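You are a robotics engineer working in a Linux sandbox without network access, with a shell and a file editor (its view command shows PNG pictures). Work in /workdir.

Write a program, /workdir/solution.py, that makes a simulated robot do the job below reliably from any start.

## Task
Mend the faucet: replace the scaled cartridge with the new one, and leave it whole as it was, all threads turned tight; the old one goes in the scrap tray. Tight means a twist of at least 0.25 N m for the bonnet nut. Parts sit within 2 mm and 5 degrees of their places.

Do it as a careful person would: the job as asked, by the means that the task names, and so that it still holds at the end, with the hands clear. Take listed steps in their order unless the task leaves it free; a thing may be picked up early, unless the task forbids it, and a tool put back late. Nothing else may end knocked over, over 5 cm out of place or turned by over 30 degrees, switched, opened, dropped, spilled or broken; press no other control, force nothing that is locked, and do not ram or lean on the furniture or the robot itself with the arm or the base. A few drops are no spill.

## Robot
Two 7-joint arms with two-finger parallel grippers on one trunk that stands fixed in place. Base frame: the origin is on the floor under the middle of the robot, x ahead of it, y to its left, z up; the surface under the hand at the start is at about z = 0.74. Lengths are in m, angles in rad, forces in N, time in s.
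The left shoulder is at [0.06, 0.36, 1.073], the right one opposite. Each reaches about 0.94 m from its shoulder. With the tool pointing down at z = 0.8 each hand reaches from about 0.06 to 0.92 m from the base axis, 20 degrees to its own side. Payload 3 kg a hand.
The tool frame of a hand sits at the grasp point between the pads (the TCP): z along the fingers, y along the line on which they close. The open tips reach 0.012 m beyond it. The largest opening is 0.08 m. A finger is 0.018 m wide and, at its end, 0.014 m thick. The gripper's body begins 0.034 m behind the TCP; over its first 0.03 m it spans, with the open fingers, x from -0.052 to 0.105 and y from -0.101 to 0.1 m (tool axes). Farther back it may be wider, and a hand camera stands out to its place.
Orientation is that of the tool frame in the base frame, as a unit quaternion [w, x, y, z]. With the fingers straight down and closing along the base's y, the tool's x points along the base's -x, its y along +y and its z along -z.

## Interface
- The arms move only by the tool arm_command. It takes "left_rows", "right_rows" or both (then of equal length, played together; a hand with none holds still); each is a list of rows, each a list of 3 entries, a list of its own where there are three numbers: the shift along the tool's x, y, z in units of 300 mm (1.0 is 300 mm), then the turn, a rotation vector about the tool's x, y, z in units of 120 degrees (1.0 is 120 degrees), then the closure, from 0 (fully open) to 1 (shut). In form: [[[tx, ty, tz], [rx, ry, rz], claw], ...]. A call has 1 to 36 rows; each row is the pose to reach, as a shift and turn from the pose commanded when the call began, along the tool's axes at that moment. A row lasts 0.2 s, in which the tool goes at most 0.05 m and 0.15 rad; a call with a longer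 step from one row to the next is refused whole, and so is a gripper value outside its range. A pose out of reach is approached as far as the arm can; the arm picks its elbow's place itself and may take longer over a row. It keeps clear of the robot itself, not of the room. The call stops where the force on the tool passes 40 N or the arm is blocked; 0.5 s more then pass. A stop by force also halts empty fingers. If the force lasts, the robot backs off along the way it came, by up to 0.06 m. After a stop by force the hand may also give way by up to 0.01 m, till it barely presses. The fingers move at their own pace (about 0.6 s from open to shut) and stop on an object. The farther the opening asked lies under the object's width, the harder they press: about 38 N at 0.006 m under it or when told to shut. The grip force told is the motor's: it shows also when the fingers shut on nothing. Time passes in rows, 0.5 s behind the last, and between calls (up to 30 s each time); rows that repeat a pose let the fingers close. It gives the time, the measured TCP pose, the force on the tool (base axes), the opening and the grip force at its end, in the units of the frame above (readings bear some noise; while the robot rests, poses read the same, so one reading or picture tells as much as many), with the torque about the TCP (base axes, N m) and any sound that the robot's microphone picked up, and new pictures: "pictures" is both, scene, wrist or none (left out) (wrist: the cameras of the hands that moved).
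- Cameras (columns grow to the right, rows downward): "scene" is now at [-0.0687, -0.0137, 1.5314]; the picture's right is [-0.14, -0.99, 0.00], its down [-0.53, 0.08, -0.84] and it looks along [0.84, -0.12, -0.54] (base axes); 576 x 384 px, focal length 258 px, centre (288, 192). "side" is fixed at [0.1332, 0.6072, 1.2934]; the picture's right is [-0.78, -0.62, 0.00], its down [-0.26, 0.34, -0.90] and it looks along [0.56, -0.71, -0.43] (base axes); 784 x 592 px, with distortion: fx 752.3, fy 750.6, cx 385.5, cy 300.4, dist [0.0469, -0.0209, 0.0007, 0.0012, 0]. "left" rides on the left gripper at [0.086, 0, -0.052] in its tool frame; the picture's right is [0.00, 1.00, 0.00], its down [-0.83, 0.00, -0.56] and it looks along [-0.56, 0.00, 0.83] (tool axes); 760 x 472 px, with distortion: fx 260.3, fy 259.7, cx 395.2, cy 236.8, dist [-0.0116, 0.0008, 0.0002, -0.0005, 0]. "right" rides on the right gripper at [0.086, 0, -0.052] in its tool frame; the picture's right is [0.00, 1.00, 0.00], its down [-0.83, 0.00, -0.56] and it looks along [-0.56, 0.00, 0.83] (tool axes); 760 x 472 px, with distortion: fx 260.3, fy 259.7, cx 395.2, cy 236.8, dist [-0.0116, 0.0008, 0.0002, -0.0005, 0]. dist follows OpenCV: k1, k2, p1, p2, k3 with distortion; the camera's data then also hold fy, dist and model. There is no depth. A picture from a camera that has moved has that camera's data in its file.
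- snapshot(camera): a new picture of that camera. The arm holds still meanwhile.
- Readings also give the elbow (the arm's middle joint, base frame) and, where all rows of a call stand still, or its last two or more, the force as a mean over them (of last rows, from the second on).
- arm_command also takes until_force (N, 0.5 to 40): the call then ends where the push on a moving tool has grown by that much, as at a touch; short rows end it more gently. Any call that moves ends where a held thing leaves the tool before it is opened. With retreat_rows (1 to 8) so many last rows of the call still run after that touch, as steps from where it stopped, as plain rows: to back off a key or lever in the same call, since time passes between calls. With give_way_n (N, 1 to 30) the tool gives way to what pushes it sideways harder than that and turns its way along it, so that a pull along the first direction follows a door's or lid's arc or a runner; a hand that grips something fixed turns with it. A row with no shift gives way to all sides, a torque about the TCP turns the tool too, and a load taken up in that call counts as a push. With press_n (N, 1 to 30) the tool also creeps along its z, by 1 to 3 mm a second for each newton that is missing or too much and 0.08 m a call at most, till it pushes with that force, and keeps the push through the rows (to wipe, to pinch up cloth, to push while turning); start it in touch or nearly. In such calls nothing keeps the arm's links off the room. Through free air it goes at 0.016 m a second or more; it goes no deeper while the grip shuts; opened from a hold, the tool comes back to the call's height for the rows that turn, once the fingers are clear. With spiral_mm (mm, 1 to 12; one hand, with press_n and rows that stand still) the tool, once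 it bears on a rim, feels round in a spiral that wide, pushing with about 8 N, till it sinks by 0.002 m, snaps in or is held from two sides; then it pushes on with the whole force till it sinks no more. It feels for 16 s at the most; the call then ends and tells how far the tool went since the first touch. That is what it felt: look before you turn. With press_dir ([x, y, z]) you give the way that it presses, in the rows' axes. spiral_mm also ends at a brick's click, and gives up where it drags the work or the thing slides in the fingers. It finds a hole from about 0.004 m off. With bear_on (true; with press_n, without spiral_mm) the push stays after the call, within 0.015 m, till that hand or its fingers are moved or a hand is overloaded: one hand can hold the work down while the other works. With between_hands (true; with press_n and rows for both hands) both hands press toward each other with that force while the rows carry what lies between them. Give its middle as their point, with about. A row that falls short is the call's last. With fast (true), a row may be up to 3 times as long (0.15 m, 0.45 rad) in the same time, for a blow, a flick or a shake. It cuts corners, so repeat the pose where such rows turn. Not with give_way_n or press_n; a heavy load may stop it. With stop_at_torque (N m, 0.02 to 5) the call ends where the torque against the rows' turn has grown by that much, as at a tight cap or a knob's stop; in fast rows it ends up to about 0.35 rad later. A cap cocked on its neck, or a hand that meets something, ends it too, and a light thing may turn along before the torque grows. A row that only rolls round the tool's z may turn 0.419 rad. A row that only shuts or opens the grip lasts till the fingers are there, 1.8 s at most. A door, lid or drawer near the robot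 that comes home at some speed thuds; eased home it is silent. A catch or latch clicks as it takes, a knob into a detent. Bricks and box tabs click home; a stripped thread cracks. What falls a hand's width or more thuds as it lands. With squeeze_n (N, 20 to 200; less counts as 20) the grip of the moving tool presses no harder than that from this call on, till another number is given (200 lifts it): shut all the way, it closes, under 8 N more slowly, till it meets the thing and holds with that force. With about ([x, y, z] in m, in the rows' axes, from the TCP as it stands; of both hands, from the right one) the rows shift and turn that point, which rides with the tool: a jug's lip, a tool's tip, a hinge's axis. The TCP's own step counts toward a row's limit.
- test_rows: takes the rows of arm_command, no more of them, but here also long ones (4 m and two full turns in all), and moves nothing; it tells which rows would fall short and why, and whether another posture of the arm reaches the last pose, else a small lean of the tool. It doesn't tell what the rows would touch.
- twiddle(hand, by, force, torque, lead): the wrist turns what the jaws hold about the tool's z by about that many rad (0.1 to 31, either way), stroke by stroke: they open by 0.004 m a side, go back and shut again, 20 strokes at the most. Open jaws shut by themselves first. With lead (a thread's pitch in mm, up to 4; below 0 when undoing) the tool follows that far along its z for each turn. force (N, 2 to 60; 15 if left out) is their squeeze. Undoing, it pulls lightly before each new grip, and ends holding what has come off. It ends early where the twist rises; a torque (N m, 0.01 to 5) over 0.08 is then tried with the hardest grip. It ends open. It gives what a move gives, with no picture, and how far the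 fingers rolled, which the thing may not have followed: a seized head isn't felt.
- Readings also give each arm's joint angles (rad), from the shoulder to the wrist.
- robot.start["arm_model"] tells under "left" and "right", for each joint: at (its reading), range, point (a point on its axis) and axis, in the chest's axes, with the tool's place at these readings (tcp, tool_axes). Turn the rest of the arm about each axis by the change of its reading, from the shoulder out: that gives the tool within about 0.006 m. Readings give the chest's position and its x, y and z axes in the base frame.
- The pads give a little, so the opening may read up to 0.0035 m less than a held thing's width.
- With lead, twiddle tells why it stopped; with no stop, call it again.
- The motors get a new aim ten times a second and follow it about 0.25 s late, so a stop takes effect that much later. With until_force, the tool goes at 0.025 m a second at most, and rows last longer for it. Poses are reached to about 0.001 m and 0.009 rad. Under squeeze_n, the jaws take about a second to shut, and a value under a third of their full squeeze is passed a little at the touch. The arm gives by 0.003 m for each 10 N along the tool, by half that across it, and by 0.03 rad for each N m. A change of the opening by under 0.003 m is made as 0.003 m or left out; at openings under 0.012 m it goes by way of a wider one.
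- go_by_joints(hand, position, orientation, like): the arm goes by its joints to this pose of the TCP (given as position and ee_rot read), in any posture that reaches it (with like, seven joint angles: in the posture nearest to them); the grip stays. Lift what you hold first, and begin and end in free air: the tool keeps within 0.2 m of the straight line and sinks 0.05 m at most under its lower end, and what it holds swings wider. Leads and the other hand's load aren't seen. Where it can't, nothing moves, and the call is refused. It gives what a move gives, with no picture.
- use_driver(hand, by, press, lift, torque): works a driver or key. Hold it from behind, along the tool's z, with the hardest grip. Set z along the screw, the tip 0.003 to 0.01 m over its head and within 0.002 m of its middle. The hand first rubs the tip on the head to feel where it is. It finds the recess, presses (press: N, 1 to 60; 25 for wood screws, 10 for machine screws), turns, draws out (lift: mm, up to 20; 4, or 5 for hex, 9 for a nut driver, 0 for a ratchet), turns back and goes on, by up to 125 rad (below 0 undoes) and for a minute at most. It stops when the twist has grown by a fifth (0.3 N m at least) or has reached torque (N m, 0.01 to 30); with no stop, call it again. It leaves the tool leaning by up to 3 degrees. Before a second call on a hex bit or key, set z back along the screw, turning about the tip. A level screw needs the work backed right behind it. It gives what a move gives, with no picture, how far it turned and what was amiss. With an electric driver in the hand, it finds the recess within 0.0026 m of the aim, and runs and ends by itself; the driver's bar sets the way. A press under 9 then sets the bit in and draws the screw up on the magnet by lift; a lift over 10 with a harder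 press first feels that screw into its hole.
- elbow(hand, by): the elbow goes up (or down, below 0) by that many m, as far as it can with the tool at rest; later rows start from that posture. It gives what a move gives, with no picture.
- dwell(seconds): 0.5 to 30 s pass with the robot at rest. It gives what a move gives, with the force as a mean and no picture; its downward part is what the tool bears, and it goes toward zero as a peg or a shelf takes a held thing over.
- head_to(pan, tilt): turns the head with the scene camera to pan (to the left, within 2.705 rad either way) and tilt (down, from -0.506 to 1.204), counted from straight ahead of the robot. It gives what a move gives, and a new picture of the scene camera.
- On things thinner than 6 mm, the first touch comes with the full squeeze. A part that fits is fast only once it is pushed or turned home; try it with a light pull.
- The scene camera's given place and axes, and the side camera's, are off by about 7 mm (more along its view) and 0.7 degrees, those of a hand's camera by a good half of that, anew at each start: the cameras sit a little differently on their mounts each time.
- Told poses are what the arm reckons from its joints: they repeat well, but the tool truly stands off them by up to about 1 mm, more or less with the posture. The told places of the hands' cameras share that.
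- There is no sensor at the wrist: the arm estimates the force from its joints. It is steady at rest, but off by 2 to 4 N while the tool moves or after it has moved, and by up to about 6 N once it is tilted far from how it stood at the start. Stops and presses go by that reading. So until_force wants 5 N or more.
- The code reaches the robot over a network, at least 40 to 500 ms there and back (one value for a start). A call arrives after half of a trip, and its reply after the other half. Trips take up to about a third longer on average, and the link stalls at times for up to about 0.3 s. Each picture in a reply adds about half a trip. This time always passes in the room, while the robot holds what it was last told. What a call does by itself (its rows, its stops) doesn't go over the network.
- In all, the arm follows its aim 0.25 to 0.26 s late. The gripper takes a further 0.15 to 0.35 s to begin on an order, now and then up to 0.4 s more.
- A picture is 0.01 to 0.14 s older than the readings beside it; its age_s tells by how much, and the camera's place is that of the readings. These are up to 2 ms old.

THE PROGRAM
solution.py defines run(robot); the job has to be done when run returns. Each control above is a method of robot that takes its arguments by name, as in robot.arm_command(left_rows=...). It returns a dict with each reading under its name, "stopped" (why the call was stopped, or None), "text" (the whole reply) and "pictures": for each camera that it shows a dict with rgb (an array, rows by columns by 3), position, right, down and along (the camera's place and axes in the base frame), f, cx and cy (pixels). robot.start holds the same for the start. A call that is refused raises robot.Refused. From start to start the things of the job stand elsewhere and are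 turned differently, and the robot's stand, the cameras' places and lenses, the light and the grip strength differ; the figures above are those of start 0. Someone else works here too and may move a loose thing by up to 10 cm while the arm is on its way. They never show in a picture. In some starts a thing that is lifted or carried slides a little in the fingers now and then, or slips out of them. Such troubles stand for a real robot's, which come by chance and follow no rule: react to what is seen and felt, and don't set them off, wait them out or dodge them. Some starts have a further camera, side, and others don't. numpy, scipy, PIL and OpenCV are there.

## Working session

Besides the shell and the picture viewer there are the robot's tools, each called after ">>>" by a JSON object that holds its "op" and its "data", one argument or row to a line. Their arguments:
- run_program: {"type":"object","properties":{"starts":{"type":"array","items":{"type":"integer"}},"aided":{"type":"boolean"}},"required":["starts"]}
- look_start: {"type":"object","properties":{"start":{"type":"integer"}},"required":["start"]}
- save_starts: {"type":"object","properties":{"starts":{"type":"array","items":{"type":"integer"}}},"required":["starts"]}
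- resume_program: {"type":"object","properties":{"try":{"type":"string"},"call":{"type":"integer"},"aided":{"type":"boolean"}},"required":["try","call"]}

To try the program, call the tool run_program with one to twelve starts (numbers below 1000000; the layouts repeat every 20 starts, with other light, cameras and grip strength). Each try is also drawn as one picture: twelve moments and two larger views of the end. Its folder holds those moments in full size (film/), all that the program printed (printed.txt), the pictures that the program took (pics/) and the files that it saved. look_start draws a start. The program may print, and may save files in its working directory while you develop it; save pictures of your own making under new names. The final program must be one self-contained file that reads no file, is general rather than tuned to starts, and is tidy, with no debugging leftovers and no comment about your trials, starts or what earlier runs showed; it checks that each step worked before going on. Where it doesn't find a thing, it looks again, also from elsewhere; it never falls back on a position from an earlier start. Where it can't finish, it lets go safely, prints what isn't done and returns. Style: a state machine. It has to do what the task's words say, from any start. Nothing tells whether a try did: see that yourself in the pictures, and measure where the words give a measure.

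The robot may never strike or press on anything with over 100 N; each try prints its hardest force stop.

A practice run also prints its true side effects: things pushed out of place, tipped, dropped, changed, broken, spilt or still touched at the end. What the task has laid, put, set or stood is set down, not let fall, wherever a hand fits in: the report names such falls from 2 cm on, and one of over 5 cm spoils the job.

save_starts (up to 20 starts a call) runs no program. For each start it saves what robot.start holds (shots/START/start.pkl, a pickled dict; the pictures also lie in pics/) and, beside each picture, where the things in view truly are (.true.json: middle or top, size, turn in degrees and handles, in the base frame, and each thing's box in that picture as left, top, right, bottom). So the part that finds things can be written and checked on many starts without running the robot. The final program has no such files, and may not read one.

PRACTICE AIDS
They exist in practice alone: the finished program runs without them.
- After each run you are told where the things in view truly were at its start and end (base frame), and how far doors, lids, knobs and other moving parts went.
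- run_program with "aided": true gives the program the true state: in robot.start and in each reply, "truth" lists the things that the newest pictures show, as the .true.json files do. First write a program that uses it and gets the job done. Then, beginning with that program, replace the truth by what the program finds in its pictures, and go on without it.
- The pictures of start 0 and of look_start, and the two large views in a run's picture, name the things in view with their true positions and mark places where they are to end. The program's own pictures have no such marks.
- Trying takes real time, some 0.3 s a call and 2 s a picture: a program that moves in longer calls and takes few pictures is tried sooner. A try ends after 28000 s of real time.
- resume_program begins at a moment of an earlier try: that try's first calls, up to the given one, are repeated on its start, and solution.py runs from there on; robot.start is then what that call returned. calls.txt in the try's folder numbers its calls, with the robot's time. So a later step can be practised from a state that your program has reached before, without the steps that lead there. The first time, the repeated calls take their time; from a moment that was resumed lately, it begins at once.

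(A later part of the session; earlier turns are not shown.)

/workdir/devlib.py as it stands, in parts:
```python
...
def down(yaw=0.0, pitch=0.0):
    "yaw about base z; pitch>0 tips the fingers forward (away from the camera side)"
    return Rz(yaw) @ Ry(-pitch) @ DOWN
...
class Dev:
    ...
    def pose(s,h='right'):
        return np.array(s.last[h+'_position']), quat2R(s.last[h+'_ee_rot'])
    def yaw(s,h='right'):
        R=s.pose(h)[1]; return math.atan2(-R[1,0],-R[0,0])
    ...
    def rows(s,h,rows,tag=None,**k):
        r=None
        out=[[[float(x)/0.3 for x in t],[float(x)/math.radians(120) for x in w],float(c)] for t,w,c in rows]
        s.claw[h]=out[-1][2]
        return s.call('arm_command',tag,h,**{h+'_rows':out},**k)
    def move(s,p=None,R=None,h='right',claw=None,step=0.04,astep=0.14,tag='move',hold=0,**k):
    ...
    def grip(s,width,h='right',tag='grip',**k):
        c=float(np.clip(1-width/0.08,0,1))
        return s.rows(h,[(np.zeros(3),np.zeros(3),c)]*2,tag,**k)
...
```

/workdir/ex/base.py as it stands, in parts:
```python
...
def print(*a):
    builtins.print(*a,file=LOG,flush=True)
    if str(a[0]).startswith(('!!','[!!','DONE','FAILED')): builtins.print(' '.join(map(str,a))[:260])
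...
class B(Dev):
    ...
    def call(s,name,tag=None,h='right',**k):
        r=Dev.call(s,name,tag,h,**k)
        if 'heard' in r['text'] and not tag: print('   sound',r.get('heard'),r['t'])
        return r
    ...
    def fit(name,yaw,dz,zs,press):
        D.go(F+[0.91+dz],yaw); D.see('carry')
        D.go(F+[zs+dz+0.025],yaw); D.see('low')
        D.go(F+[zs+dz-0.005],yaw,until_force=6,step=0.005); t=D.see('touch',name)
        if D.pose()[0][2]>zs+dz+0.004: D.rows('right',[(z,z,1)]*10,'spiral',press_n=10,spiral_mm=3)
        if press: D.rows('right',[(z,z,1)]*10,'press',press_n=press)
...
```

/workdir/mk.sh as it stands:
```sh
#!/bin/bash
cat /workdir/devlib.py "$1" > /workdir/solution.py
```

>>> {"op": "run_program", "data": {
  "starts": [1,4,5,6,7,8,9,10,11,12,13,14],
  "aided": true
}}

```text
start 1: the program ran to its end; ended at 456 s after 174 calls; force stops 0; side effects: none; picture: runs/015_start1/film.png
truly, at the start (base frame, m): new cartridge middle [0.589, -0.226, 0.785], turned 111.0 degrees; trim dome middle [0.682, -0.099, 0.852], turned -90.0 degrees; faucet handle middle [0.682, -0.073, 0.891], turned -90.0 degrees; scaled cartridge middle [0.681, -0.099, 0.858], turned -90.0 degrees; scrap tray top [0.679, 0.244, 0.744], turned -106.0 degrees; scrap tray middle [0.679, 0.244, 0.755], turned -106.0 degrees; faucet parts board middle [0.693, -0.317, 0.746], turned -85.0 degrees; old faucet middle [0.682, -0.05, 0.797], turned -90.0 degrees
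truly, at the end (base frame, m): new cartridge middle [0.681, -0.099, 0.858], turned -89.0 degrees; trim dome middle [0.682, -0.099, 0.852], turned -90.0 degrees; faucet handle middle [0.682, -0.073, 0.891], turned -89.0 degrees; scaled cartridge middle [0.677, 0.244, 0.777], turned -90.0 degrees; scrap tray top [0.679, 0.244, 0.744], turned -106.0 degrees; old faucet middle [0.682, -0.05, 0.797], turned -90.0 degrees; faucet parts board middle [0.693, -0.317, 0.746], turned -85.0 degrees; faucet leaflet middle [0.969, -0.329, 0.873], turned -93.0 degrees; scrap tray middle [0.679, 0.244, 0.755], turned -106.0 degrees
DONE

start 4: the program ran to its end; ended at 333 s after 105 calls; force stops 0; side effects: none; picture: runs/015_start4/film.png
truly, at the start (base frame, m): new cartridge middle [0.882, -0.181, 0.785], turned -16.0 degrees; trim dome middle [0.732, 0.001, 0.852], turned -90.0 degrees; faucet handle middle [0.732, 0.027, 0.891], turned -90.0 degrees; scrap tray top [0.804, 0.313, 0.744], turned -84.0 degrees
truly, at the end (base frame, m): new cartridge middle [0.882, -0.181, 0.785], turned -16.0 degrees; bonnet nut middle [0.541, -0.259, 0.753], turned -154.0 degrees; trim dome middle [0.542, -0.138, 0.759], turned -90.0 degrees; faucet handle middle [0.543, 0.008, 0.756], turned -90.0 degrees; scaled cartridge middle [0.802, 0.313, 0.777], turned -90.0 degrees; scrap tray top [0.804, 0.313, 0.744], turned -84.0 degrees; faucet leaflet middle [1.023, -0.216, 0.873], turned -88.0 degrees; faucet parts board middle [0.745, -0.228, 0.746], turned -98.0 degrees; old faucet middle [0.732, 0.05, 0.797], turned -90.0 degrees; rail with tacked veneer middle [1.28, -0.15, 0.902], turned -90.0 degrees
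!! EMPTY
FAILED

start 5: the program ran to its end; ended at 512 s after 176 calls; force stops 0; side effects: none; picture: runs/015_start5/film.png
truly, at the start (base frame, m): new cartridge middle [0.686, -0.206, 0.785], turned -81.0 degrees; trim dome middle [0.732, -0.049, 0.852], turned -90.0 degrees; faucet handle middle [0.732, -0.023, 0.891], turned -90.0 degrees; scrap tray top [0.793, 0.293, 0.744], turned -118.0 degrees; faucet parts board middle [0.757, -0.301, 0.746], turned -86.0 degrees
truly, at the end (base frame, m): new cartridge middle [0.734, -0.051, 0.858], turned -88.0 degrees; trim dome middle [0.735, -0.051, 0.852], turned -90.0 degrees; faucet handle middle [0.735, -0.025, 0.891], turned -90.0 degrees; scaled cartridge middle [0.791, 0.293, 0.777], turned -90.0 degrees; scrap tray top [0.793, 0.293, 0.744], turned -118.0 degrees; old faucet middle [0.733, -0.002, 0.797], turned -88.0 degrees; faucet parts board middle [0.757, -0.301, 0.746], turned -86.0 degrees; faucet leaflet middle [1.014, -0.27, 0.873], turned -89.0 degrees; scrap tray middle [0.793, 0.293, 0.755], turned -118.0 degrees
!! SLID lift bonnet nut [-1.3  2.4  0.2] 1
!! MOVED new cartridge [0.729, -0.05, 0.858] -91.0 -> [0.734, -0.051, 0.858] -88.0 0 t 459.5 hover
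!! MOVED bonnet nut [0.731, -0.05, 0.849] -103.0 -> [0.735, -0.051, 0.849] -99.0 0 t 466.0 lift
DONE

start 6: the program ran to its end; ended at 473 s after 173 calls; force stops 0; side effects: none; picture: runs/015_start6/film.png
truly, at the start (base frame, m): new cartridge middle [0.725, -0.179, 0.785], turned 141.0 degrees; trim dome middle [0.682, -0.049, 0.852], turned -90.0 degrees; faucet handle middle [0.682, -0.023, 0.891], turned -90.0 degrees; scrap tray top [0.675, 0.295, 0.744], turned -80.0 degrees; faucet parts board middle [0.697, -0.284, 0.746], turned -78.0 degrees; old faucet middle [0.682, 0.0, 0.797], turned -90.0 degrees; faucet leaflet middle [0.963, -0.242, 0.873], turned -91.0 degrees; scrap tray middle [0.675, 0.295, 0.755], turned -80.0 degrees
truly, at the end (base frame, m): new cartridge middle [0.681, -0.049, 0.858], turned -91.0 degrees; trim dome middle [0.682, -0.049, 0.852], turned -90.0 degrees; faucet handle middle [0.682, -0.023, 0.891], turned -90.0 degrees; scaled cartridge middle [0.672, 0.295, 0.777], turned -90.0 degrees; scrap tray top [0.675, 0.295, 0.744], turned -80.0 degrees; old faucet middle [0.682, 0.0, 0.797], turned -90.0 degrees; faucet parts board middle [0.697, -0.284, 0.746], turned -78.0 degrees; faucet leaflet middle [0.963, -0.242, 0.873], turned -91.0 degrees; scrap tray middle [0.675, 0.295, 0.755], turned -80.0 degrees
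DONE

start 7: the program ran to its end; ended at 445 s after 172 calls; force stops 0; side effects: none; picture: runs/015_start7/film.png
truly, at the start (base frame, m): new cartridge middle [0.718, -0.228, 0.785], turned 152.0 degrees; trim dome middle [0.632, -0.049, 0.852], turned -90.0 degrees; faucet handle middle [0.632, -0.023, 0.891], turned -90.0 degrees; scrap tray top [0.627, 0.257, 0.744], turned -116.0 degrees; scrap tray middle [0.627, 0.257, 0.755], turned -116.0 degrees; old faucet middle [0.632, 0.0, 0.797], turned -90.0 degrees; faucet parts board middle [0.645, -0.305, 0.746], turned -72.0 degrees
truly, at the end (base frame, m): new cartridge middle [0.63, -0.049, 0.858], turned -90.0 degrees; trim dome middle [0.632, -0.049, 0.852], turned -90.0 degrees; faucet handle middle [0.632, -0.023, 0.891], turned -90.0 degrees; scaled cartridge middle [0.627, 0.257, 0.777], turned -90.0 degrees; scrap tray top [0.627, 0.257, 0.744], turned -116.0 degrees; old faucet middle [0.632, 0.0, 0.797], turned -90.0 degrees; faucet parts board middle [0.645, -0.305, 0.746], turned -72.0 degrees; faucet leaflet middle [0.919, -0.22, 0.873], turned -90.0 degrees; scrap tray middle [0.627, 0.257, 0.755], turned -116.0 degrees
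DONE

start 8: the program ran to its end; ended at 415 s after 176 calls; force stops 1, the hardest at 47 N; side effects: faucet cover on the floor; picture: runs/015_start8/film.png
truly, at the start (base frame, m): new cartridge middle [0.706, -0.274, 0.785], turned 96.0 degrees; trim dome middle [0.682, -0.049, 0.852], turned -90.0 degrees; faucet handle middle [0.682, -0.023, 0.891], turned -90.0 degrees; scrap tray top [0.688, 0.299, 0.744], turned -90.0 degrees; scrap tray middle [0.688, 0.299, 0.755], turned -90.0 degrees; old faucet middle [0.682, 0.0, 0.797], turned -90.0 degrees
truly, at the end (base frame, m): 
!! MOVED scaled cartridge [0.68, -0.049, 0.858] -90.0 -> [0.677, -0.064, 0.858] -87.0 0 t 217.4 lift
!! MOVED old faucet [0.682, 0.0, 0.797] -90.0 -> [0.676, -0.015, 0.797] -87.0 0 t 217.4 lift
!! SLID lift bonnet nut [3.8 0.8 0.1] 6
!! SLID carry bonnet nut [-0.  -1.2 -0.5] 6
!! SLID low bonnet nut [0.  0.4 0.2] 6
!! MOVED new cartridge [0.681, -0.045, 0.881] -90.0 -> [0.894, -0.005, 0.759] 0.0 91 t 309.7 carry
!! MOVED new cartridge [0.894, -0.005, 0.759] 0.0 -> [1.046, -0.005, 0.757] -177.0 90 t 310.8 low
!! MOVED trim dome [0.965, 0.584, 0.768] -101.0 -> [2.506, 2.209, 0.032] -120.0 129 t 398.2 hover
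DONE

start 9: the program ran to its end; ended at 380 s after 89 calls; force stops 0; side effects: none; picture: runs/015_start9/film.png
truly, at the start (base frame, m): new cartridge middle [0.836, -0.174, 0.785], turned 86.0 degrees; trim dome middle [0.732, 0.001, 0.852], turned -90.0 degrees; faucet handle middle [0.732, 0.027, 0.891], turned -90.0 degrees; scrap tray top [0.766, 0.29, 0.744], turned -67.0 degrees
truly, at the end (base frame, m): new cartridge middle [0.836, -0.174, 0.785], turned 86.0 degrees; bonnet nut middle [0.728, -0.001, 0.855], turned -58.0 degrees; trim dome middle [0.541, -0.14, 0.759], turned -90.0 degrees; faucet handle middle [0.543, 0.007, 0.756], turned -90.0 degrees; scaled cartridge middle [0.726, -0.001, 0.858], turned -89.0 degrees; scrap tray top [0.766, 0.29, 0.744], turned -67.0 degrees; old faucet middle [0.728, 0.049, 0.797], turned -90.0 degrees; faucet parts board middle [0.742, -0.252, 0.746], turned -98.0 degrees; scrap tray middle [0.766, 0.29, 0.755], turned -67.0 degrees; faucet leaflet middle [1.008, -0.241, 0.873], turned -93.0 degrees
!! SLID lift bonnet nut [ 1.  -1.3 53.6] 0
!! SLID carry bonnet nut [-191.2  261.3   -0.8] 0
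[!! STOP] t=376.8 p=[0.7304 0.0015 0.9562] yaw=-0.1 z=[ 0.002 -0.002 -1.   ] F=[1.2, -0.1, -1.5] T=[0.13, 0.09, 0.11] w=0.0 g=28.3 j7=0.555 stop=stopped in row 3 (left hand): the held thing left the tool; the commanded pose is now the measured one
FAILED

start 10: the program ran to its end; ended at 223 s after 65 calls; force stops 1, the hardest at 40 N; side effects: none; picture: runs/015_start10/film.png
truly, at the start (base frame, m): new cartridge middle [0.583, -0.307, 0.785], turned 179.0 degrees; trim dome middle [0.632, -0.049, 0.852], turned -90.0 degrees; faucet handle middle [0.632, -0.023, 0.891], turned -90.0 degrees; scrap tray top [0.645, 0.254, 0.744], turned -92.0 degrees; faucet parts board middle [0.634, -0.289, 0.746], turned -100.0 degrees; scrap tray middle [0.645, 0.254, 0.755], turned -92.0 degrees; faucet leaflet middle [0.913, -0.282, 0.873], turned -93.0 degrees
truly, at the end (base frame, m): new cartridge middle [0.583, -0.307, 0.785], turned 179.0 degrees; bonnet nut middle [0.63, -0.051, 0.855], turned -44.0 degrees; trim dome middle [0.442, -0.189, 0.759], turned -90.0 degrees; faucet handle middle [0.443, -0.041, 0.756], turned -91.0 degrees; scaled cartridge middle [0.629, -0.051, 0.858], turned -91.0 degrees; scrap tray top [0.645, 0.254, 0.744], turned -92.0 degrees; old faucet middle [0.631, -0.001, 0.797], turned -91.0 degrees; faucet parts board middle [0.634, -0.289, 0.746], turned -100.0 degrees; scrap tray middle [0.645, 0.254, 0.755], turned -92.0 degrees; faucet leaflet middle [0.913, -0.282, 0.873], turned -93.0 degrees
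[!! STOP] t=219.8 p=[ 0.6314 -0.0485  0.9044] yaw=47.9 z=[ 0.0006 -0.0063 -1.    ] F=[0.5, -0.1, 0.1] T=[0.02, 0.15, -0.16] w=0.0 g=33.2 j7=-0.23 stop=stopped in row 6 (right hand): the held thing left the tool; the commanded pose is now the measured one
FAILED

start 11: the program ran to its end; ended at 449 s after 173 calls; force stops 0; side effects: none; picture: runs/015_start11/film.png
truly, at the start (base frame, m): new cartridge middle [0.622, -0.188, 0.785], turned 13.0 degrees; trim dome middle [0.682, -0.049, 0.852], turned -90.0 degrees; faucet handle middle [0.682, -0.023, 0.891], turned -90.0 degrees; scrap tray top [0.672, 0.267, 0.744], turned -108.0 degrees; scrap tray middle [0.672, 0.267, 0.755], turned -108.0 degrees; old faucet middle [0.682, 0.0, 0.797], turned -90.0 degrees
truly, at the end (base frame, m): new cartridge middle [0.68, -0.049, 0.858], turned -90.0 degrees; trim dome middle [0.682, -0.049, 0.852], turned -89.0 degrees; faucet handle middle [0.682, -0.023, 0.891], turned -90.0 degrees; scaled cartridge middle [0.67, 0.267, 0.777], turned -90.0 degrees; scrap tray top [0.672, 0.267, 0.744], turned -108.0 degrees; old faucet middle [0.682, 0.0, 0.797], turned -90.0 degrees; faucet leaflet middle [0.958, -0.168, 0.873], turned -91.0 degrees; faucet parts board middle [0.679, -0.299, 0.746], turned -102.0 degrees; scrap tray middle [0.672, 0.267, 0.755], turned -108.0 degrees
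DONE

start 12: the program ran to its end; ended at 497 s after 174 calls; force stops 0; side effects: none; picture: runs/015_start12/film.png
truly, at the start (base frame, m): new cartridge middle [0.803, -0.242, 0.785], turned 120.0 degrees; trim dome middle [0.732, -0.049, 0.852], turned -90.0 degrees; faucet handle middle [0.732, -0.023, 0.891], turned -90.0 degrees; scrap tray top [0.728, 0.224, 0.744], turned -85.0 degrees; faucet parts board middle [0.742, -0.274, 0.746], turned -93.0 degrees; scrap tray middle [0.728, 0.224, 0.755], turned -85.0 degrees
truly, at the end (base frame, m): new cartridge middle [0.731, -0.049, 0.858], turned -90.0 degrees; trim dome middle [0.732, -0.049, 0.852], turned -90.0 degrees; faucet handle middle [0.732, -0.023, 0.891], turned -90.0 degrees; scaled cartridge middle [0.726, 0.224, 0.777], turned -90.0 degrees; scrap tray top [0.728, 0.224, 0.744], turned -85.0 degrees; old faucet middle [0.732, 0.0, 0.797], turned -90.0 degrees; faucet parts board middle [0.742, -0.274, 0.746], turned -93.0 degrees; scrap tray middle [0.728, 0.224, 0.755], turned -85.0 degrees; faucet leaflet middle [1.033, -0.294, 0.873], turned -90.0 degrees
!! SLID carry scaled cartridge [0.4 0.3 6. ] 0
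DONE

start 13: the program ran to its end; ended at 427 s after 173 calls; force stops 0; side effects: none; picture: runs/015_start13/film.png
truly, at the start (base frame, m): new cartridge middle [0.702, -0.403, 0.785], turned -32.0 degrees; trim dome middle [0.632, -0.099, 0.852], turned -90.0 degrees; faucet handle middle [0.632, -0.073, 0.891], turned -90.0 degrees; scrap tray top [0.674, 0.229, 0.744], turned -64.0 degrees; faucet parts board middle [0.65, -0.309, 0.746], turned -88.0 degrees; old faucet middle [0.632, -0.05, 0.797], turned -90.0 degrees; scrap tray middle [0.674, 0.229, 0.755], turned -64.0 degrees
truly, at the end (base frame, m): new cartridge middle [0.63, -0.099, 0.858], turned -90.0 degrees; trim dome middle [0.632, -0.099, 0.852], turned -99.0 degrees; faucet handle middle [0.632, -0.073, 0.891], turned -90.0 degrees; scaled cartridge middle [0.674, 0.229, 0.777], turned -90.0 degrees; scrap tray top [0.674, 0.229, 0.744], turned -64.0 degrees; old faucet middle [0.632, -0.05, 0.797], turned -90.0 degrees; faucet parts board middle [0.65, -0.309, 0.746], turned -88.0 degrees; faucet leaflet middle [0.907, -0.294, 0.873], turned -87.0 degrees; scrap tray middle [0.674, 0.229, 0.755], turned -64.0 degrees
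DONE

start 14: the program ran to its end; ended at 466 s after 172 calls; force stops 0; side effects: none; picture: runs/015_start14/film.png
truly, at the start (base frame, m): new cartridge middle [0.736, -0.269, 0.785], turned -141.0 degrees; trim dome middle [0.632, -0.049, 0.852], turned -90.0 degrees; faucet handle middle [0.632, -0.023, 0.891], turned -90.0 degrees; scrap tray top [0.639, 0.254, 0.744], turned -95.0 degrees; faucet parts board middle [0.655, -0.309, 0.746], turned -75.0 degrees; scrap tray middle [0.639, 0.254, 0.755], turned -95.0 degrees
truly, at the end (base frame, m): new cartridge middle [0.631, -0.049, 0.858], turned -90.0 degrees; trim dome middle [0.632, -0.049, 0.852], turned -82.0 degrees; faucet handle middle [0.632, -0.023, 0.891], turned -90.0 degrees; scaled cartridge middle [0.638, 0.254, 0.777], turned -90.0 degrees; scrap tray top [0.639, 0.254, 0.744], turned -95.0 degrees; old faucet middle [0.632, 0.0, 0.797], turned -90.0 degrees; faucet parts board middle [0.655, -0.309, 0.746], turned -75.0 degrees; scrap tray middle [0.639, 0.254, 0.755], turned -95.0 degrees; faucet leaflet middle [0.926, -0.252, 0.873], turned -91.0 degrees
DONE
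```

```bash
cd /workdir
for s in 8 9 10 5; do echo == $s; grep -v "held.*\(handle\|dome\)" runs/015_start$s/log.txt | sed 's/ F=.*w=/ w=/' | cut -c1-190 | sed -n 3,19p; done
```

```text
== 8
   sound pop 47.3
   pull trim dome True [-0.3, 0.4, -1.1]
[tw] t=122.6 p=[ 0.6822 -0.0486  0.863 ] yaw=-120.1 z=[-0.0055  0.0176 -0.9998] w=0.0734 g=0.0 j7=-3.342 stop=None
      fingers rolled: -13.631 | strokes: 6
[tw] t=187.8 p=[ 0.6819 -0.0495  0.8661] yaw=-119.5 z=[ 0.0014  0.0055 -1.    ] w=0.0734 g=0.0 j7=-3.367 stop=None
      fingers rolled: -12.566 | strokes: 5
[tw] t=211.2 p=[ 0.6818 -0.0503  0.8663] yaw=81.1 z=[ 0.  0. -1.] w=0.073 g=0.0 j7=-0.813 stop=it turns too hard, or the strokes slip, at about 1.49 N m
      fingers rolled: -0.384 | strokes: 2 | stopped: it turns too hard, or the strokes slip, at about 1.49 N m
   held grip bonnet nut [-1.3  0.  11.3] relyaw -113 tilt 0 w 0.048 g 40.8 t 213.3
!! MOVED scaled cartridge [0.68, -0.049, 0.858] -90.0 -> [0.677, -0.064, 0.858] -87.0 0 t 217.4 lift
!! MOVED old faucet [0.682, 0.0, 0.797] -90.0 -> [0.676, -0.015, 0.797] -87.0 0 t 217.4 lift
!! SLID lift bonnet nut [3.8 0.8 0.1] 6
   held lift bonnet nut [ 2.4  0.8 11.4] relyaw -106 tilt 6 w 0.047 g 37.4 t 217.4
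!! SLID carry bonnet nut [-0.  -1.2 -0.5] 6
   held carry bonnet nut [ 2.4 -0.4 10.9] relyaw -106 tilt 6 w 0.047 g 37.7 t 219.9
!! SLID low bonnet nut [0.  0.4 0.2] 6
   held low bonnet nut [ 2.4 -0.  11.1] relyaw -106 tilt 6 w 0.047 g 37.5 t 221.4
== 9
   sound pop 47.0
   pull trim dome True [-2.4, -0.8, -3.9]
[tw] t=123.1 p=[0.7317 0.0013 0.8642] yaw=-119.1 z=[-0.0092  0.0039 -1.    ] w=0.0732 g=0.1 j7=-3.451 stop=None
      fingers rolled: -13.631 | strokes: 6
[tw] t=187.3 p=[0.7313 0.0013 0.868 ] yaw=-128.8 z=[ 0.0035 -0.0072 -1.    ] w=0.0711 g=0.1 j7=-3.293 stop=None
      fingers rolled: -12.392 | strokes: 5
[tw] t=261.3 p=[0.7307 0.0015 0.8751] yaw=-126.9 z=[ 0.     -0.0089 -1.    ] w=0.0711 g=0.0 j7=-3.328 stop=None
      fingers rolled: -12.584 | strokes: 6
[tw] t=344.4 p=[0.7307 0.0001 0.8815] yaw=138.4 z=[ 0.0035 -0.0077 -1.    ] w=0.0234 g=36.2 j7=-1.772 stop=the grip shut on nothing
      fingers rolled: -11.729 | strokes: 6 | stopped: the grip shut on nothing
   held grip bonnet nut [ 0.1 -0.2 26.5] relyaw 164 tilt 0 w 0.0234 g 35.7 t 345.4
!! SLID lift bonnet nut [ 1.  -1.3 53.6] 0
   held lift bonnet nut [ 1.1 -1.5 80.1] relyaw -58 tilt 0 w 0.0 g 26.3 t 350.9
!! SLID carry bonnet nut [-191.2  261.3   -0.8] 0
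   held carry bonnet nut [-190.1  259.8   79.3] relyaw -58 tilt 0 w 0.0 g 26.1 t 353.6
   held grip scaled cartridge [ 1.4  0.7 28.1] relyaw -89 tilt 0 w 0.0084 g 36.2 t 371.4
   pull scaled cartridge False [4.1, -3.7, -19.8]
== 10
   sound pop 49.5
   pull trim dome True [-0.2, -1.2, -0.5]
[tw] t=127.0 p=[ 0.6321 -0.0491  0.8639] yaw=-109.4 z=[-0.01    0.0003 -0.9999] w=0.0733 g=0.0 j7=-3.428 stop=None
      fingers rolled: -13.806 | strokes: 6
[tw] t=192.1 p=[ 0.6318 -0.0497  0.8668] yaw=-109.1 z=[ 0.0035 -0.0049 -1.    ] w=0.0733 g=0.2 j7=-3.449 stop=None
      fingers rolled: -12.566 | strokes: 5
[tw] t=214.8 p=[ 0.632  -0.0499  0.8669] yaw=92.4 z=[ 0.0002 -0.0085 -1.    ] w=0.073 g=0.0 j7=-0.929 stop=it turns too hard, or the strokes slip, at about 1.17 N m
      fingers rolled: -0.384 | strokes: 2 | stopped: it turns too hard, or the strokes slip, at about 1.17 N m
   held grip bonnet nut [-1.  -0.  11.9] relyaw -112 tilt 0 w 0.0481 g 42.6 t 216.5
[!! STOP] t=219.8 p=[ 0.6314 -0.0485  0.9044] yaw=47.9 z=[ 0.0006 -0.0063 -1.    ] w=0.0 g=33.2 j7=-0.23 stop=stopped in row 6 (right hand): the held thing left the tool; the commanded pose 
      stops so far: 1, the hardest at 40 N | stopped in row 6 (right hand): the held thing left the tool; the commanded pose is now the measured one
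   held stop bonnet nut [ 2.6 -0.4 49.4] relyaw -92 tilt 0 w 0.0 g 33.2 t 219.8
   held stop2 bonnet nut [ 2.7 -0.4 49.7] relyaw -92 tilt 0 w 0.0 g 33.5 t 222.7
FAILED
== 5
   sound pop 48.2
   pull trim dome True [-1.6, 0.0, -2.8]
[tw] t=133.3 p=[ 0.7323 -0.0506  0.8645] yaw=-119.7 z=[-0.0035 -0.002  -1.    ] w=0.0732 g=0.0 j7=-3.454 stop=None
      fingers rolled: -16.755 | strokes: 6
[tw] t=195.3 p=[ 0.7323 -0.0501  0.8718] yaw=-129.3 z=[ 0.0051 -0.0108 -0.9999] w=0.0483 g=42.0 j7=-3.302 stop=it has come off its thread and is still held
      fingers rolled: -12.392 | strokes: 5 | stopped: it has come off its thread and is still held
   held grip bonnet nut [ 0.7 -1.1 11.7] relyaw -91 tilt 0 w 0.0483 g 41.8 t 196.3
!! SLID lift bonnet nut [-1.3  2.4  0.2] 1
   held lift bonnet nut [-0.6  1.4 11.9] relyaw -90 tilt 1 w 0.0483 g 41.6 t 205.6
   held carry bonnet nut [-0.9  0.1 11.2] relyaw -91 tilt 1 w 0.0483 g 41.8 t 208.2
   held low bonnet nut [-0.8  0.4 11.2] relyaw -90 tilt 1 w 0.0483 g 42.2 t 210.0
   held put bonnet nut [-2.5 -0.1 71.5] relyaw -90 tilt 0 w 0.0801 g 0.0 t 214.5
   held grip scaled cartridge [ 1.4  0.  28. ] relyaw -90 tilt 0 w 0.0084 g 41.6 t 227.3
   pull scaled cartridge False [-1.0, -2.6, -1.3]
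   held lift scaled cartridge [ 2.3  0.4 27.9] relyaw -90 tilt 1 w 0.0084 g 42.2 t 233.0
   held tray scaled cartridge [ 1.9  1.1 27.1] relyaw -90 tilt 1 w 0.0084 g 41.6 t 235.5
   held carry scaled cartridge [ 1.2  0.1 28.9] relyaw -90 tilt 1 w 0.0081 g 42.3 t 237.1
```

```bash
cd /workdir
grep -n -B2 twiddle runs/015_start10/calls.txt | head -5
cat > ex/e13.py <<'EOF'
def run(robot):
    D=Dev(robot); z=np.zeros(3)
    p0=D.pose()[0]
    tot=0
    for k in range(7):
        for j in range(3 if k else 1):
            a=1.6 if k else 1.3
            D.rows('right',[(z,np.array([0,0,a*i/4]),0.2) for i in range(1,5)])
        D.grip(0,tag=None)
        for j in range(3):
            r=D.rows('right',[(z,np.array([0,0,-1.6*i/11]),1) for i in range(1,12)],press_n=5,press_dir=[0,0,-1])
            tot+=1.6
            t=[t for t in robot.snapshot(camera='right')['truth'] if t['name']=='bonnet nut'][0]
            print(k,f'{tot/6.283:.2f}',np.round(1000*(D.pose()[0]-p0),1),r['right_wrist_force'],r['right_wrist_torque'][2],round(r['right_joint angles'][6],1),t['centre'],t['yaw'],t['tilt'],r.get('heard',''),r['stopped'] or '')
            if D.pose()[0][2]-p0[2]>0.012: return
        D.grip(0.064,tag=None)
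EOF
./mk.sh ex/e13.py
```

```text
53-53 63.0 s snapshot
54-54 64.4 s arm_command
55:55 127.0 s twiddle
56:56 192.1 s twiddle
57:57 214.8 s twiddle
```

>>> {"op": "resume_program", "data": {
  "try": "015_start10",
  "call": 54,
  "aided": true
}}

```text
start 10: the program ran to its end; ended at 142 s after 48 calls; force stops 0; side effects: faucet nut is still touched; picture: runs/016_start10/film.png
truly, at the start (base frame, m): new cartridge middle [0.583, -0.307, 0.785], turned 179.0 degrees; trim dome middle [0.632, -0.049, 0.852], turned -90.0 degrees; faucet handle middle [0.632, -0.023, 0.891], turned -90.0 degrees; scrap tray top [0.645, 0.254, 0.744], turned -92.0 degrees; faucet parts board middle [0.634, -0.289, 0.746], turned -100.0 degrees; scrap tray middle [0.645, 0.254, 0.755], turned -92.0 degrees; faucet leaflet middle [0.913, -0.282, 0.873], turned -93.0 degrees
truly, at the end (base frame, m): new cartridge middle [0.583, -0.307, 0.785], turned 179.0 degrees; bonnet nut middle [0.632, -0.049, 0.854], turned 17.0 degrees; trim dome middle [0.442, -0.189, 0.759], turned -90.0 degrees; faucet handle middle [0.443, -0.041, 0.756], turned -91.0 degrees; scaled cartridge middle [0.631, -0.049, 0.858], turned -90.0 degrees; scrap tray top [0.645, 0.254, 0.744], turned -92.0 degrees; old faucet middle [0.632, 0.0, 0.797], turned -90.0 degrees; faucet parts board middle [0.634, -0.289, 0.746], turned -100.0 degrees; scrap tray middle [0.645, 0.254, 0.755], turned -92.0 degrees; faucet leaflet middle [0.913, -0.282, 0.873], turned -93.0 degrees
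0 0.25 [-0.4 -0.2 -0.5] [1.4, 1.4, -7.5] 0.29 0.4 [0.632, -0.049, 0.85] 2.0 0  
0 0.51 [ 0.  -0.5  0. ] [-3.3, -2.1, -6.9] 0.07 -1.1 [0.632, -0.049, 0.85] 94.0 0  
0 0.76 [ 0.2 -0.1  0.4] [0.5, 0.5, -5.0] 0.09 -2.6 [0.632, -0.049, 0.851] -175.0 0  
1 1.02 [-0.2 -0.3  3.3] [-1.3, -0.5, -4.9] 0.06 0.3 [0.632, -0.049, 0.851] -87.0 0  
1 1.27 [ 0.1 -0.5  3.6] [0.1, 0.2, -4.6] 0.02 -1.1 [0.632, -0.049, 0.851] 5.0 0  
1 1.53 [ 0.  -0.1  4. ] [-0.3, -1.0, -5.7] 0.11 -2.6 [0.632, -0.049, 0.852] 96.0 0  
2 1.78 [-0.1 -0.1  6.4] [-0.3, 0.1, -5.5] 0.01 0.3 [0.632, -0.049, 0.852] -172.0 0  
2 2.04 [-0.1 -0.3  6.8] [0.6, 0.0, -5.6] 0.13 -1.1 [0.632, -0.049, 0.852] -81.0 0  
2 2.29 [-0.1 -0.2  7.2] [-0.4, 0.1, -2.2] 0.16 -2.6 [0.632, -0.049, 0.853] 10.0 0  
3 2.55 [-0.1 -0.1  8.9] [-0.7, -0.1, -5.6] 0.01 0.3 [0.632, -0.049, 0.853] 102.0 0  
3 2.80 [ 0.  -0.2  9.3] [1.3, 1.0, -6.0] 0.1 -1.2 [0.632, -0.049, 0.854] -166.0 0  
3 3.06 [-0.1 -0.3  9.8] [0.4, 0.1, -5.6] 0.13 -2.6 [0.632, -0.049, 0.854] -75.0 0  
4 3.31 [-0.5 -0.2 12. ] [-0.8, -1.2, -5.4] 0.07 0.3 [0.632, -0.049, 0.854] 17.0 0
```

```bash
cd /workdir; cat > ex/e13.py <<'EOF'
def run(robot):
    D=Dev(robot); z=np.zeros(3)
    p0=D.pose()[0]
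    tot=0
    for k in range(9):
        for j in range(3 if k else 1):
            a=1.6 if k else 1.3
            D.rows('right',[(z,np.array([0,0,a*i/4]),0.2) for i in range(1,5)])
        D.move(p0+[0,0,min(0.006,tot*0.0015/6.283)],down(D.yaw()),tag=None)
        D.grip(0,tag=None); pg=D.pose()[0]
        n=3 if k<4 else 8
        for j in range(n):
            m=int(33/n)
            r=D.rows('right',[(z,np.array([0,0,-4.8/n*i/m]),1) for i in range(1,m+1)],press_n=5,press_dir=[0,0,-1])
            tot+=4.8/n
            if k>=4:
                t=[t for t in robot.snapshot(camera='right')['truth'] if t['name']=='bonnet nut'][0]
                print(k,f'{tot/6.283:.2f}',np.round(1000*(D.pose()[0]-p0),1),r['right_wrist_force'],r['right_wrist_torque'][2],t['centre'],t['yaw'],t['tilt'],r.get('heard',''),r['stopped'] or '')
            if D.pose()[0][2]-pg[2]>0.008: return
        D.grip(0.064,tag=None)
EOF
./mk.sh ex/e13.py
```

```text
(no output)
```

>>> {"op": "resume_program", "data": {
  "try": "015_start10",
  "call": 54,
  "aided": true
}}

```text
start 10: the program ran to its end; ended at 173 s after 71 calls; force stops 0; side effects: faucet nut is still touched; picture: runs/017_start10/film.png
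truly, at the start (base frame, m): new cartridge middle [0.583, -0.307, 0.785], turned 179.0 degrees; trim dome middle [0.632, -0.049, 0.852], turned -90.0 degrees; faucet handle middle [0.632, -0.023, 0.891], turned -90.0 degrees; scrap tray top [0.645, 0.254, 0.744], turned -92.0 degrees; faucet parts board middle [0.634, -0.289, 0.746], turned -100.0 degrees; scrap tray middle [0.645, 0.254, 0.755], turned -92.0 degrees; faucet leaflet middle [0.913, -0.282, 0.873], turned -93.0 degrees
truly, at the end (base frame, m): new cartridge middle [0.583, -0.307, 0.785], turned 179.0 degrees; bonnet nut middle [0.632, -0.048, 0.871], turned 12.0 degrees; trim dome middle [0.442, -0.189, 0.759], turned -90.0 degrees; faucet handle middle [0.443, -0.041, 0.756], turned -91.0 degrees; scaled cartridge middle [0.631, -0.049, 0.858], turned -89.0 degrees; scrap tray top [0.645, 0.254, 0.744], turned -92.0 degrees; old faucet middle [0.632, 0.0, 0.797], turned -90.0 degrees; faucet parts board middle [0.634, -0.289, 0.746], turned -100.0 degrees; scrap tray middle [0.645, 0.254, 0.755], turned -92.0 degrees; faucet leaflet middle [0.913, -0.282, 0.873], turned -93.0 degrees
4 3.15 [ 0.2 -0.4  4.8] [1.3, 0.3, -5.5] 0.09 [0.632, -0.049, 0.854] -40.0 0  
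4 3.25 [ 0.3 -0.2  4.9] [-0.3, -1.7, -3.7] 0.19 [0.632, -0.049, 0.854] -6.0 0  
4 3.34 [0.2 0.  5.1] [0.6, 1.1, -7.5] -0.07 [0.632, -0.049, 0.854] 28.0 0  
4 3.44 [0.1 0.1 5.2] [0.7, 2.2, -5.3] 0.02 [0.632, -0.049, 0.855] 63.0 0  
4 3.53 [-0.2  0.2  5.3] [0.7, 3.6, -4.1] 0.07 [0.632, -0.049, 0.855] 97.0 0  
4 3.63 [-0.4  0.   5.5] [0.2, 3.2, -6.2] 0.14 [0.632, -0.049, 0.855] 131.0 0  
4 3.72 [-0.5 -0.1  5.6] [-1.4, 0.2, -2.3] 0.36 [0.632, -0.049, 0.855] 166.0 0  
4 3.82 [-0.5 -0.3  5.7] [1.0, 0.2, -5.3] 0.2 [0.632, -0.049, 0.855] -160.0 0  
5 3.92 [-0.7  0.3  5.7] [1.7, -0.4, -8.3] 0.06 [0.632, -0.049, 0.855] -125.0 0  
5 4.01 [-0.8 -0.1  5.6] [-1.8, -2.6, -3.6] 0.01 [0.632, -0.049, 0.855] -91.0 0  
5 4.11 [-0.2  0.1  9. ] [0.1, -1.9, -1.1] 0.01 [0.632, -0.049, 0.859] -57.0 1  
5 4.20 [-0.8  1.3 13.5] [0.4, -1.7, -0.3] -0.03 [0.632, -0.048, 0.863] -22.0 1  
5 4.30 [ 0.2  0.8 21.5] [0.2, -1.5, -1.1] 0.09 [0.632, -0.048, 0.871] 12.0 1
```

```bash
cd /workdir
python3 - <<'EOF'
import glob,pickle
for d in sorted(glob.glob('runs/015_*')):
    out=[]
    for f in sorted(glob.glob(d+'/*_touch.pkl')+glob.glob(d+'/*_tight.pkl')):
        T=pickle.load(open(f,'rb'))['truth']
        if 'bonnet nut' in T and abs(T['bonnet nut']['centre'][2]-0.855)<0.02: out.append((f[-9:-4],T['bonnet nut']['yaw'],T['bonnet nut']['centre'][2]))
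    tw=[l.split()[2] for l in open(d+'/log.txt') if 'rolled' in l and '-' not in l.split()[2]]
    print(d,out[:2],tw, round(sum(map(float,tw))*57.3-1440))
EOF
cat > ex/e14.py <<'EOF'
def run(robot):
    D=Dev(robot); z=np.zeros(3)
    def nut(): 
        t=[t for t in robot.snapshot(camera='right')['truth'] if t['name']=='bonnet nut'][0]; return t['centre'],t['yaw'],t['tilt']
    p0=D.pose()[0]; tot=0
    for k in range(9):
        if k:
            D.grip(0.064,tag=None)
            a=(D.last['right_joint angles'][6]+3.1)
            for j in range(3): D.rows('right',[(z,np.array([0,0,-a/3*i/4]),0.2) for i in range(1,5)])
            D.move([p0[0],p0[1],0.8665-min(0.005,tot*0.0015/6.283)],down(D.yaw()),tag=None)
            D.grip(0,tag=None)
        for j in range(3 if k else 1):
            y0=D.yaw()
            r=D.rows('right',[(z,np.array([0,0,(1.6 if k else 1.2)*i/11]),1) for i in range(1,12)],press_n=4,stop_at_torque=0.4)
            tot+=(y0-D.yaw()+1)%6.283-1
            if tot>22 or k==0 or r['stopped']: print(k,f'{tot/6.283:.2f}',np.round(1000*(D.pose()[0]-p0),1),r['right_wrist_force'],r['right_wrist_torque'][2],nut(),r.get('heard',''),(r['stopped'] or '')[:120])
            if r['stopped']: break
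        if tot>25.5 and not r['stopped']: break
EOF
./mk.sh ex/e14.py
```

```text
runs/015_start1 [('touch', 89.0, 0.855), ('tight', 79.0, 0.849)] ['17.453', '8.5'] 47
runs/015_start10 [] [] -1440
runs/015_start11 [('touch', 75.0, 0.855), ('tight', 63.0, 0.849)] ['17.279', '8.692'] 48
runs/015_start12 [('touch', 99.0, 0.855), ('tight', 84.0, 0.849)] ['17.279', '10.123', '4.416'] 383
runs/015_start13 [('touch', 90.0, 0.855), ('tight', 81.0, 0.849)] ['17.628', '8.151'] 37
runs/015_start14 [('touch', 89.0, 0.855), ('tight', 81.0, 0.849)] ['17.453', '8.116'] 25
runs/015_start4 [] [] -1440
runs/015_start5 [('touch', -90.0, 0.861), ('tight', -103.0, 0.849)] ['17.279', '11.153'] 189
runs/015_start6 [('touch', -89.0, 0.855), ('tight', -102.0, 0.849)] ['17.453', '7.941'] 15
runs/015_start7 [('touch', 75.0, 0.855), ('tight', 63.0, 0.849)] ['17.453', '7.679'] 0Traceback (most recent call last):
  File "<stdin>", line 8, in <module>
ValueError: could not convert string to float: 'far:'
```

>>> {"op": "resume_program", "data": {
  "try": "009_start0",
  "call": 136,
  "aided": true
}}

```text
start 0: the program ran to its end; ended at 429 s after 74 calls; force stops 0; side effects: faucet nut is still touched; picture: runs/018_start0/film.png
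truly, at the start (base frame, m): new cartridge middle [0.633, -0.238, 0.785], turned -165.0 degrees; trim dome middle [0.632, -0.099, 0.852], turned -90.0 degrees; faucet handle middle [0.632, -0.073, 0.891], turned -90.0 degrees; scrap tray top [0.707, 0.223, 0.744], turned -83.0 degrees; scrap tray middle [0.707, 0.223, 0.755], turned -83.0 degrees; faucet parts board middle [0.64, -0.328, 0.746], turned -97.0 degrees; old faucet middle [0.632, -0.05, 0.797], turned -90.0 degrees
truly, at the end (base frame, m): new cartridge middle [0.631, -0.099, 0.858], turned -90.0 degrees; bonnet nut middle [0.632, -0.099, 0.849], turned -112.0 degrees; trim dome middle [0.561, -0.328, 0.771], turned -90.0 degrees; faucet handle middle [0.661, -0.352, 0.768], turned -90.0 degrees; scaled cartridge middle [0.499, -0.099, 0.773], turned -91.0 degrees; scrap tray top [0.707, 0.223, 0.744], turned -83.0 degrees; old faucet middle [0.632, -0.05, 0.797], turned -90.0 degrees; faucet parts board middle [0.641, -0.328, 0.746], turned -97.0 degrees; faucet leaflet middle [0.924, -0.276, 0.873], turned -92.0 degrees; scrap tray middle [0.707, 0.223, 0.755], turned -83.0 degrees
0 0.19 [-0.6 -0.5 -0.4] [-3.4, -1.5, 2.1] 0.15 ([0.632, -0.099, 0.855], -174.0, 0)  
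5 3.50 [-0.6 -1.1 -4.1] [-0.7, -1.3, 3.9] -0.05 ([0.632, -0.099, 0.85], 90.0, 0)  
5 3.76 [-1.9 -0.2 -4.2] [-6.7, -4.6, 4.2] 0.03 ([0.632, -0.099, 0.85], -1.0, 0)  
5 4.01 [-1.1  1.1 -4.7] [-2.6, 1.5, 5.6] 0.1 ([0.632, -0.099, 0.85], -93.0, 0)  
6 4.08 [-0.3 -0.2 -3. ] [2.2, -0.9, 0.4] -0.67 ([0.632, -0.099, 0.849], -113.0, 0)  stopped in row 5 (right hand): the torque grew by the amount asked; the commanded pose is now the measured one
7 4.08 [-0.2  0.6 -2.5] [-1.1, 1.4, 1.3] -0.01 ([0.632, -0.099, 0.849], -107.0, 0)  stopped in row 2 (right hand): the torque grew by the amount asked; the commanded pose is now the measured one
8 4.14 [-0.1  0.4 -3.7] [-2.3, 0.0, 1.0] -0.35 ([0.632, -0.099, 0.849], -112.0, 0)  stopped in row 4 (right hand): the torque grew by the amount asked; the commanded pose is now the measured one
```

```bash
cd /workdir; tail -22 runs/018_start0/calls.txt | tr '\n' ';'; cat > ex/e15.py <<'EOF'
def run(robot):
    D=Dev(robot); z=np.zeros(3)
    def nut(tag): 
        t=[t for t in robot.snapshot(camera='right')['truth'] if t['name']=='bonnet nut'][0]; print(tag,'nut',t['yaw'],'hand',round(math.degrees(D.yaw()),1),'Tz',D.last['right_wrist_torque'][2],'w',D.last['right_width'],D.last.get('heard',''),(D.last['stopped'] or '')[:60])
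    nut('start')
    p0=D.pose()[0]
    for k,back in enumerate((0.6,0.7,0.8,0.9)):
        D.grip(0.064,tag=None); nut(' open')
        D.call('dwell',seconds=3)
        D.rows('right',[(z,np.array([0,0,-back*i/4]),0.2) for i in range(1,5)]); D.move([0.632,-0.099,0.861],down(D.yaw()),tag=None); nut(' back')
        D.grip(0,tag=None); nut(' grip')
        for j in range(3):
            r=D.rows('right',[(z,np.array([0,0,0.02*i]),1) for i in range(1,11)],stop_at_torque=0.45); nut('  turn')
            if r['stopped']: break
    D.grip(0.064,tag=None); nut(' open')
EOF
./mk.sh ex/e15.py
```

```text
189 404.4 s arm_command;190 405.9 s arm_command;191 406.7 s arm_command;192 408.6 s arm_command;193 410.0 s arm_command;194 410.1 s snapshot;195 411.5 s arm_command;196 412.9 s arm_command;197 414.3 s arm_command;198 415.7 s arm_command;199 416.5 s arm_command;200 418.4 s arm_command;201 419.2 s arm_command;202 419.3 s snapshot;203 420.6 s arm_command;204 421.9 s arm_command;205 423.3 s arm_command;206 424.7 s arm_command;207 425.5 s arm_command;208 426.9 s arm_command;209 428.5 s arm_command;210 428.6 s snapshot;
```

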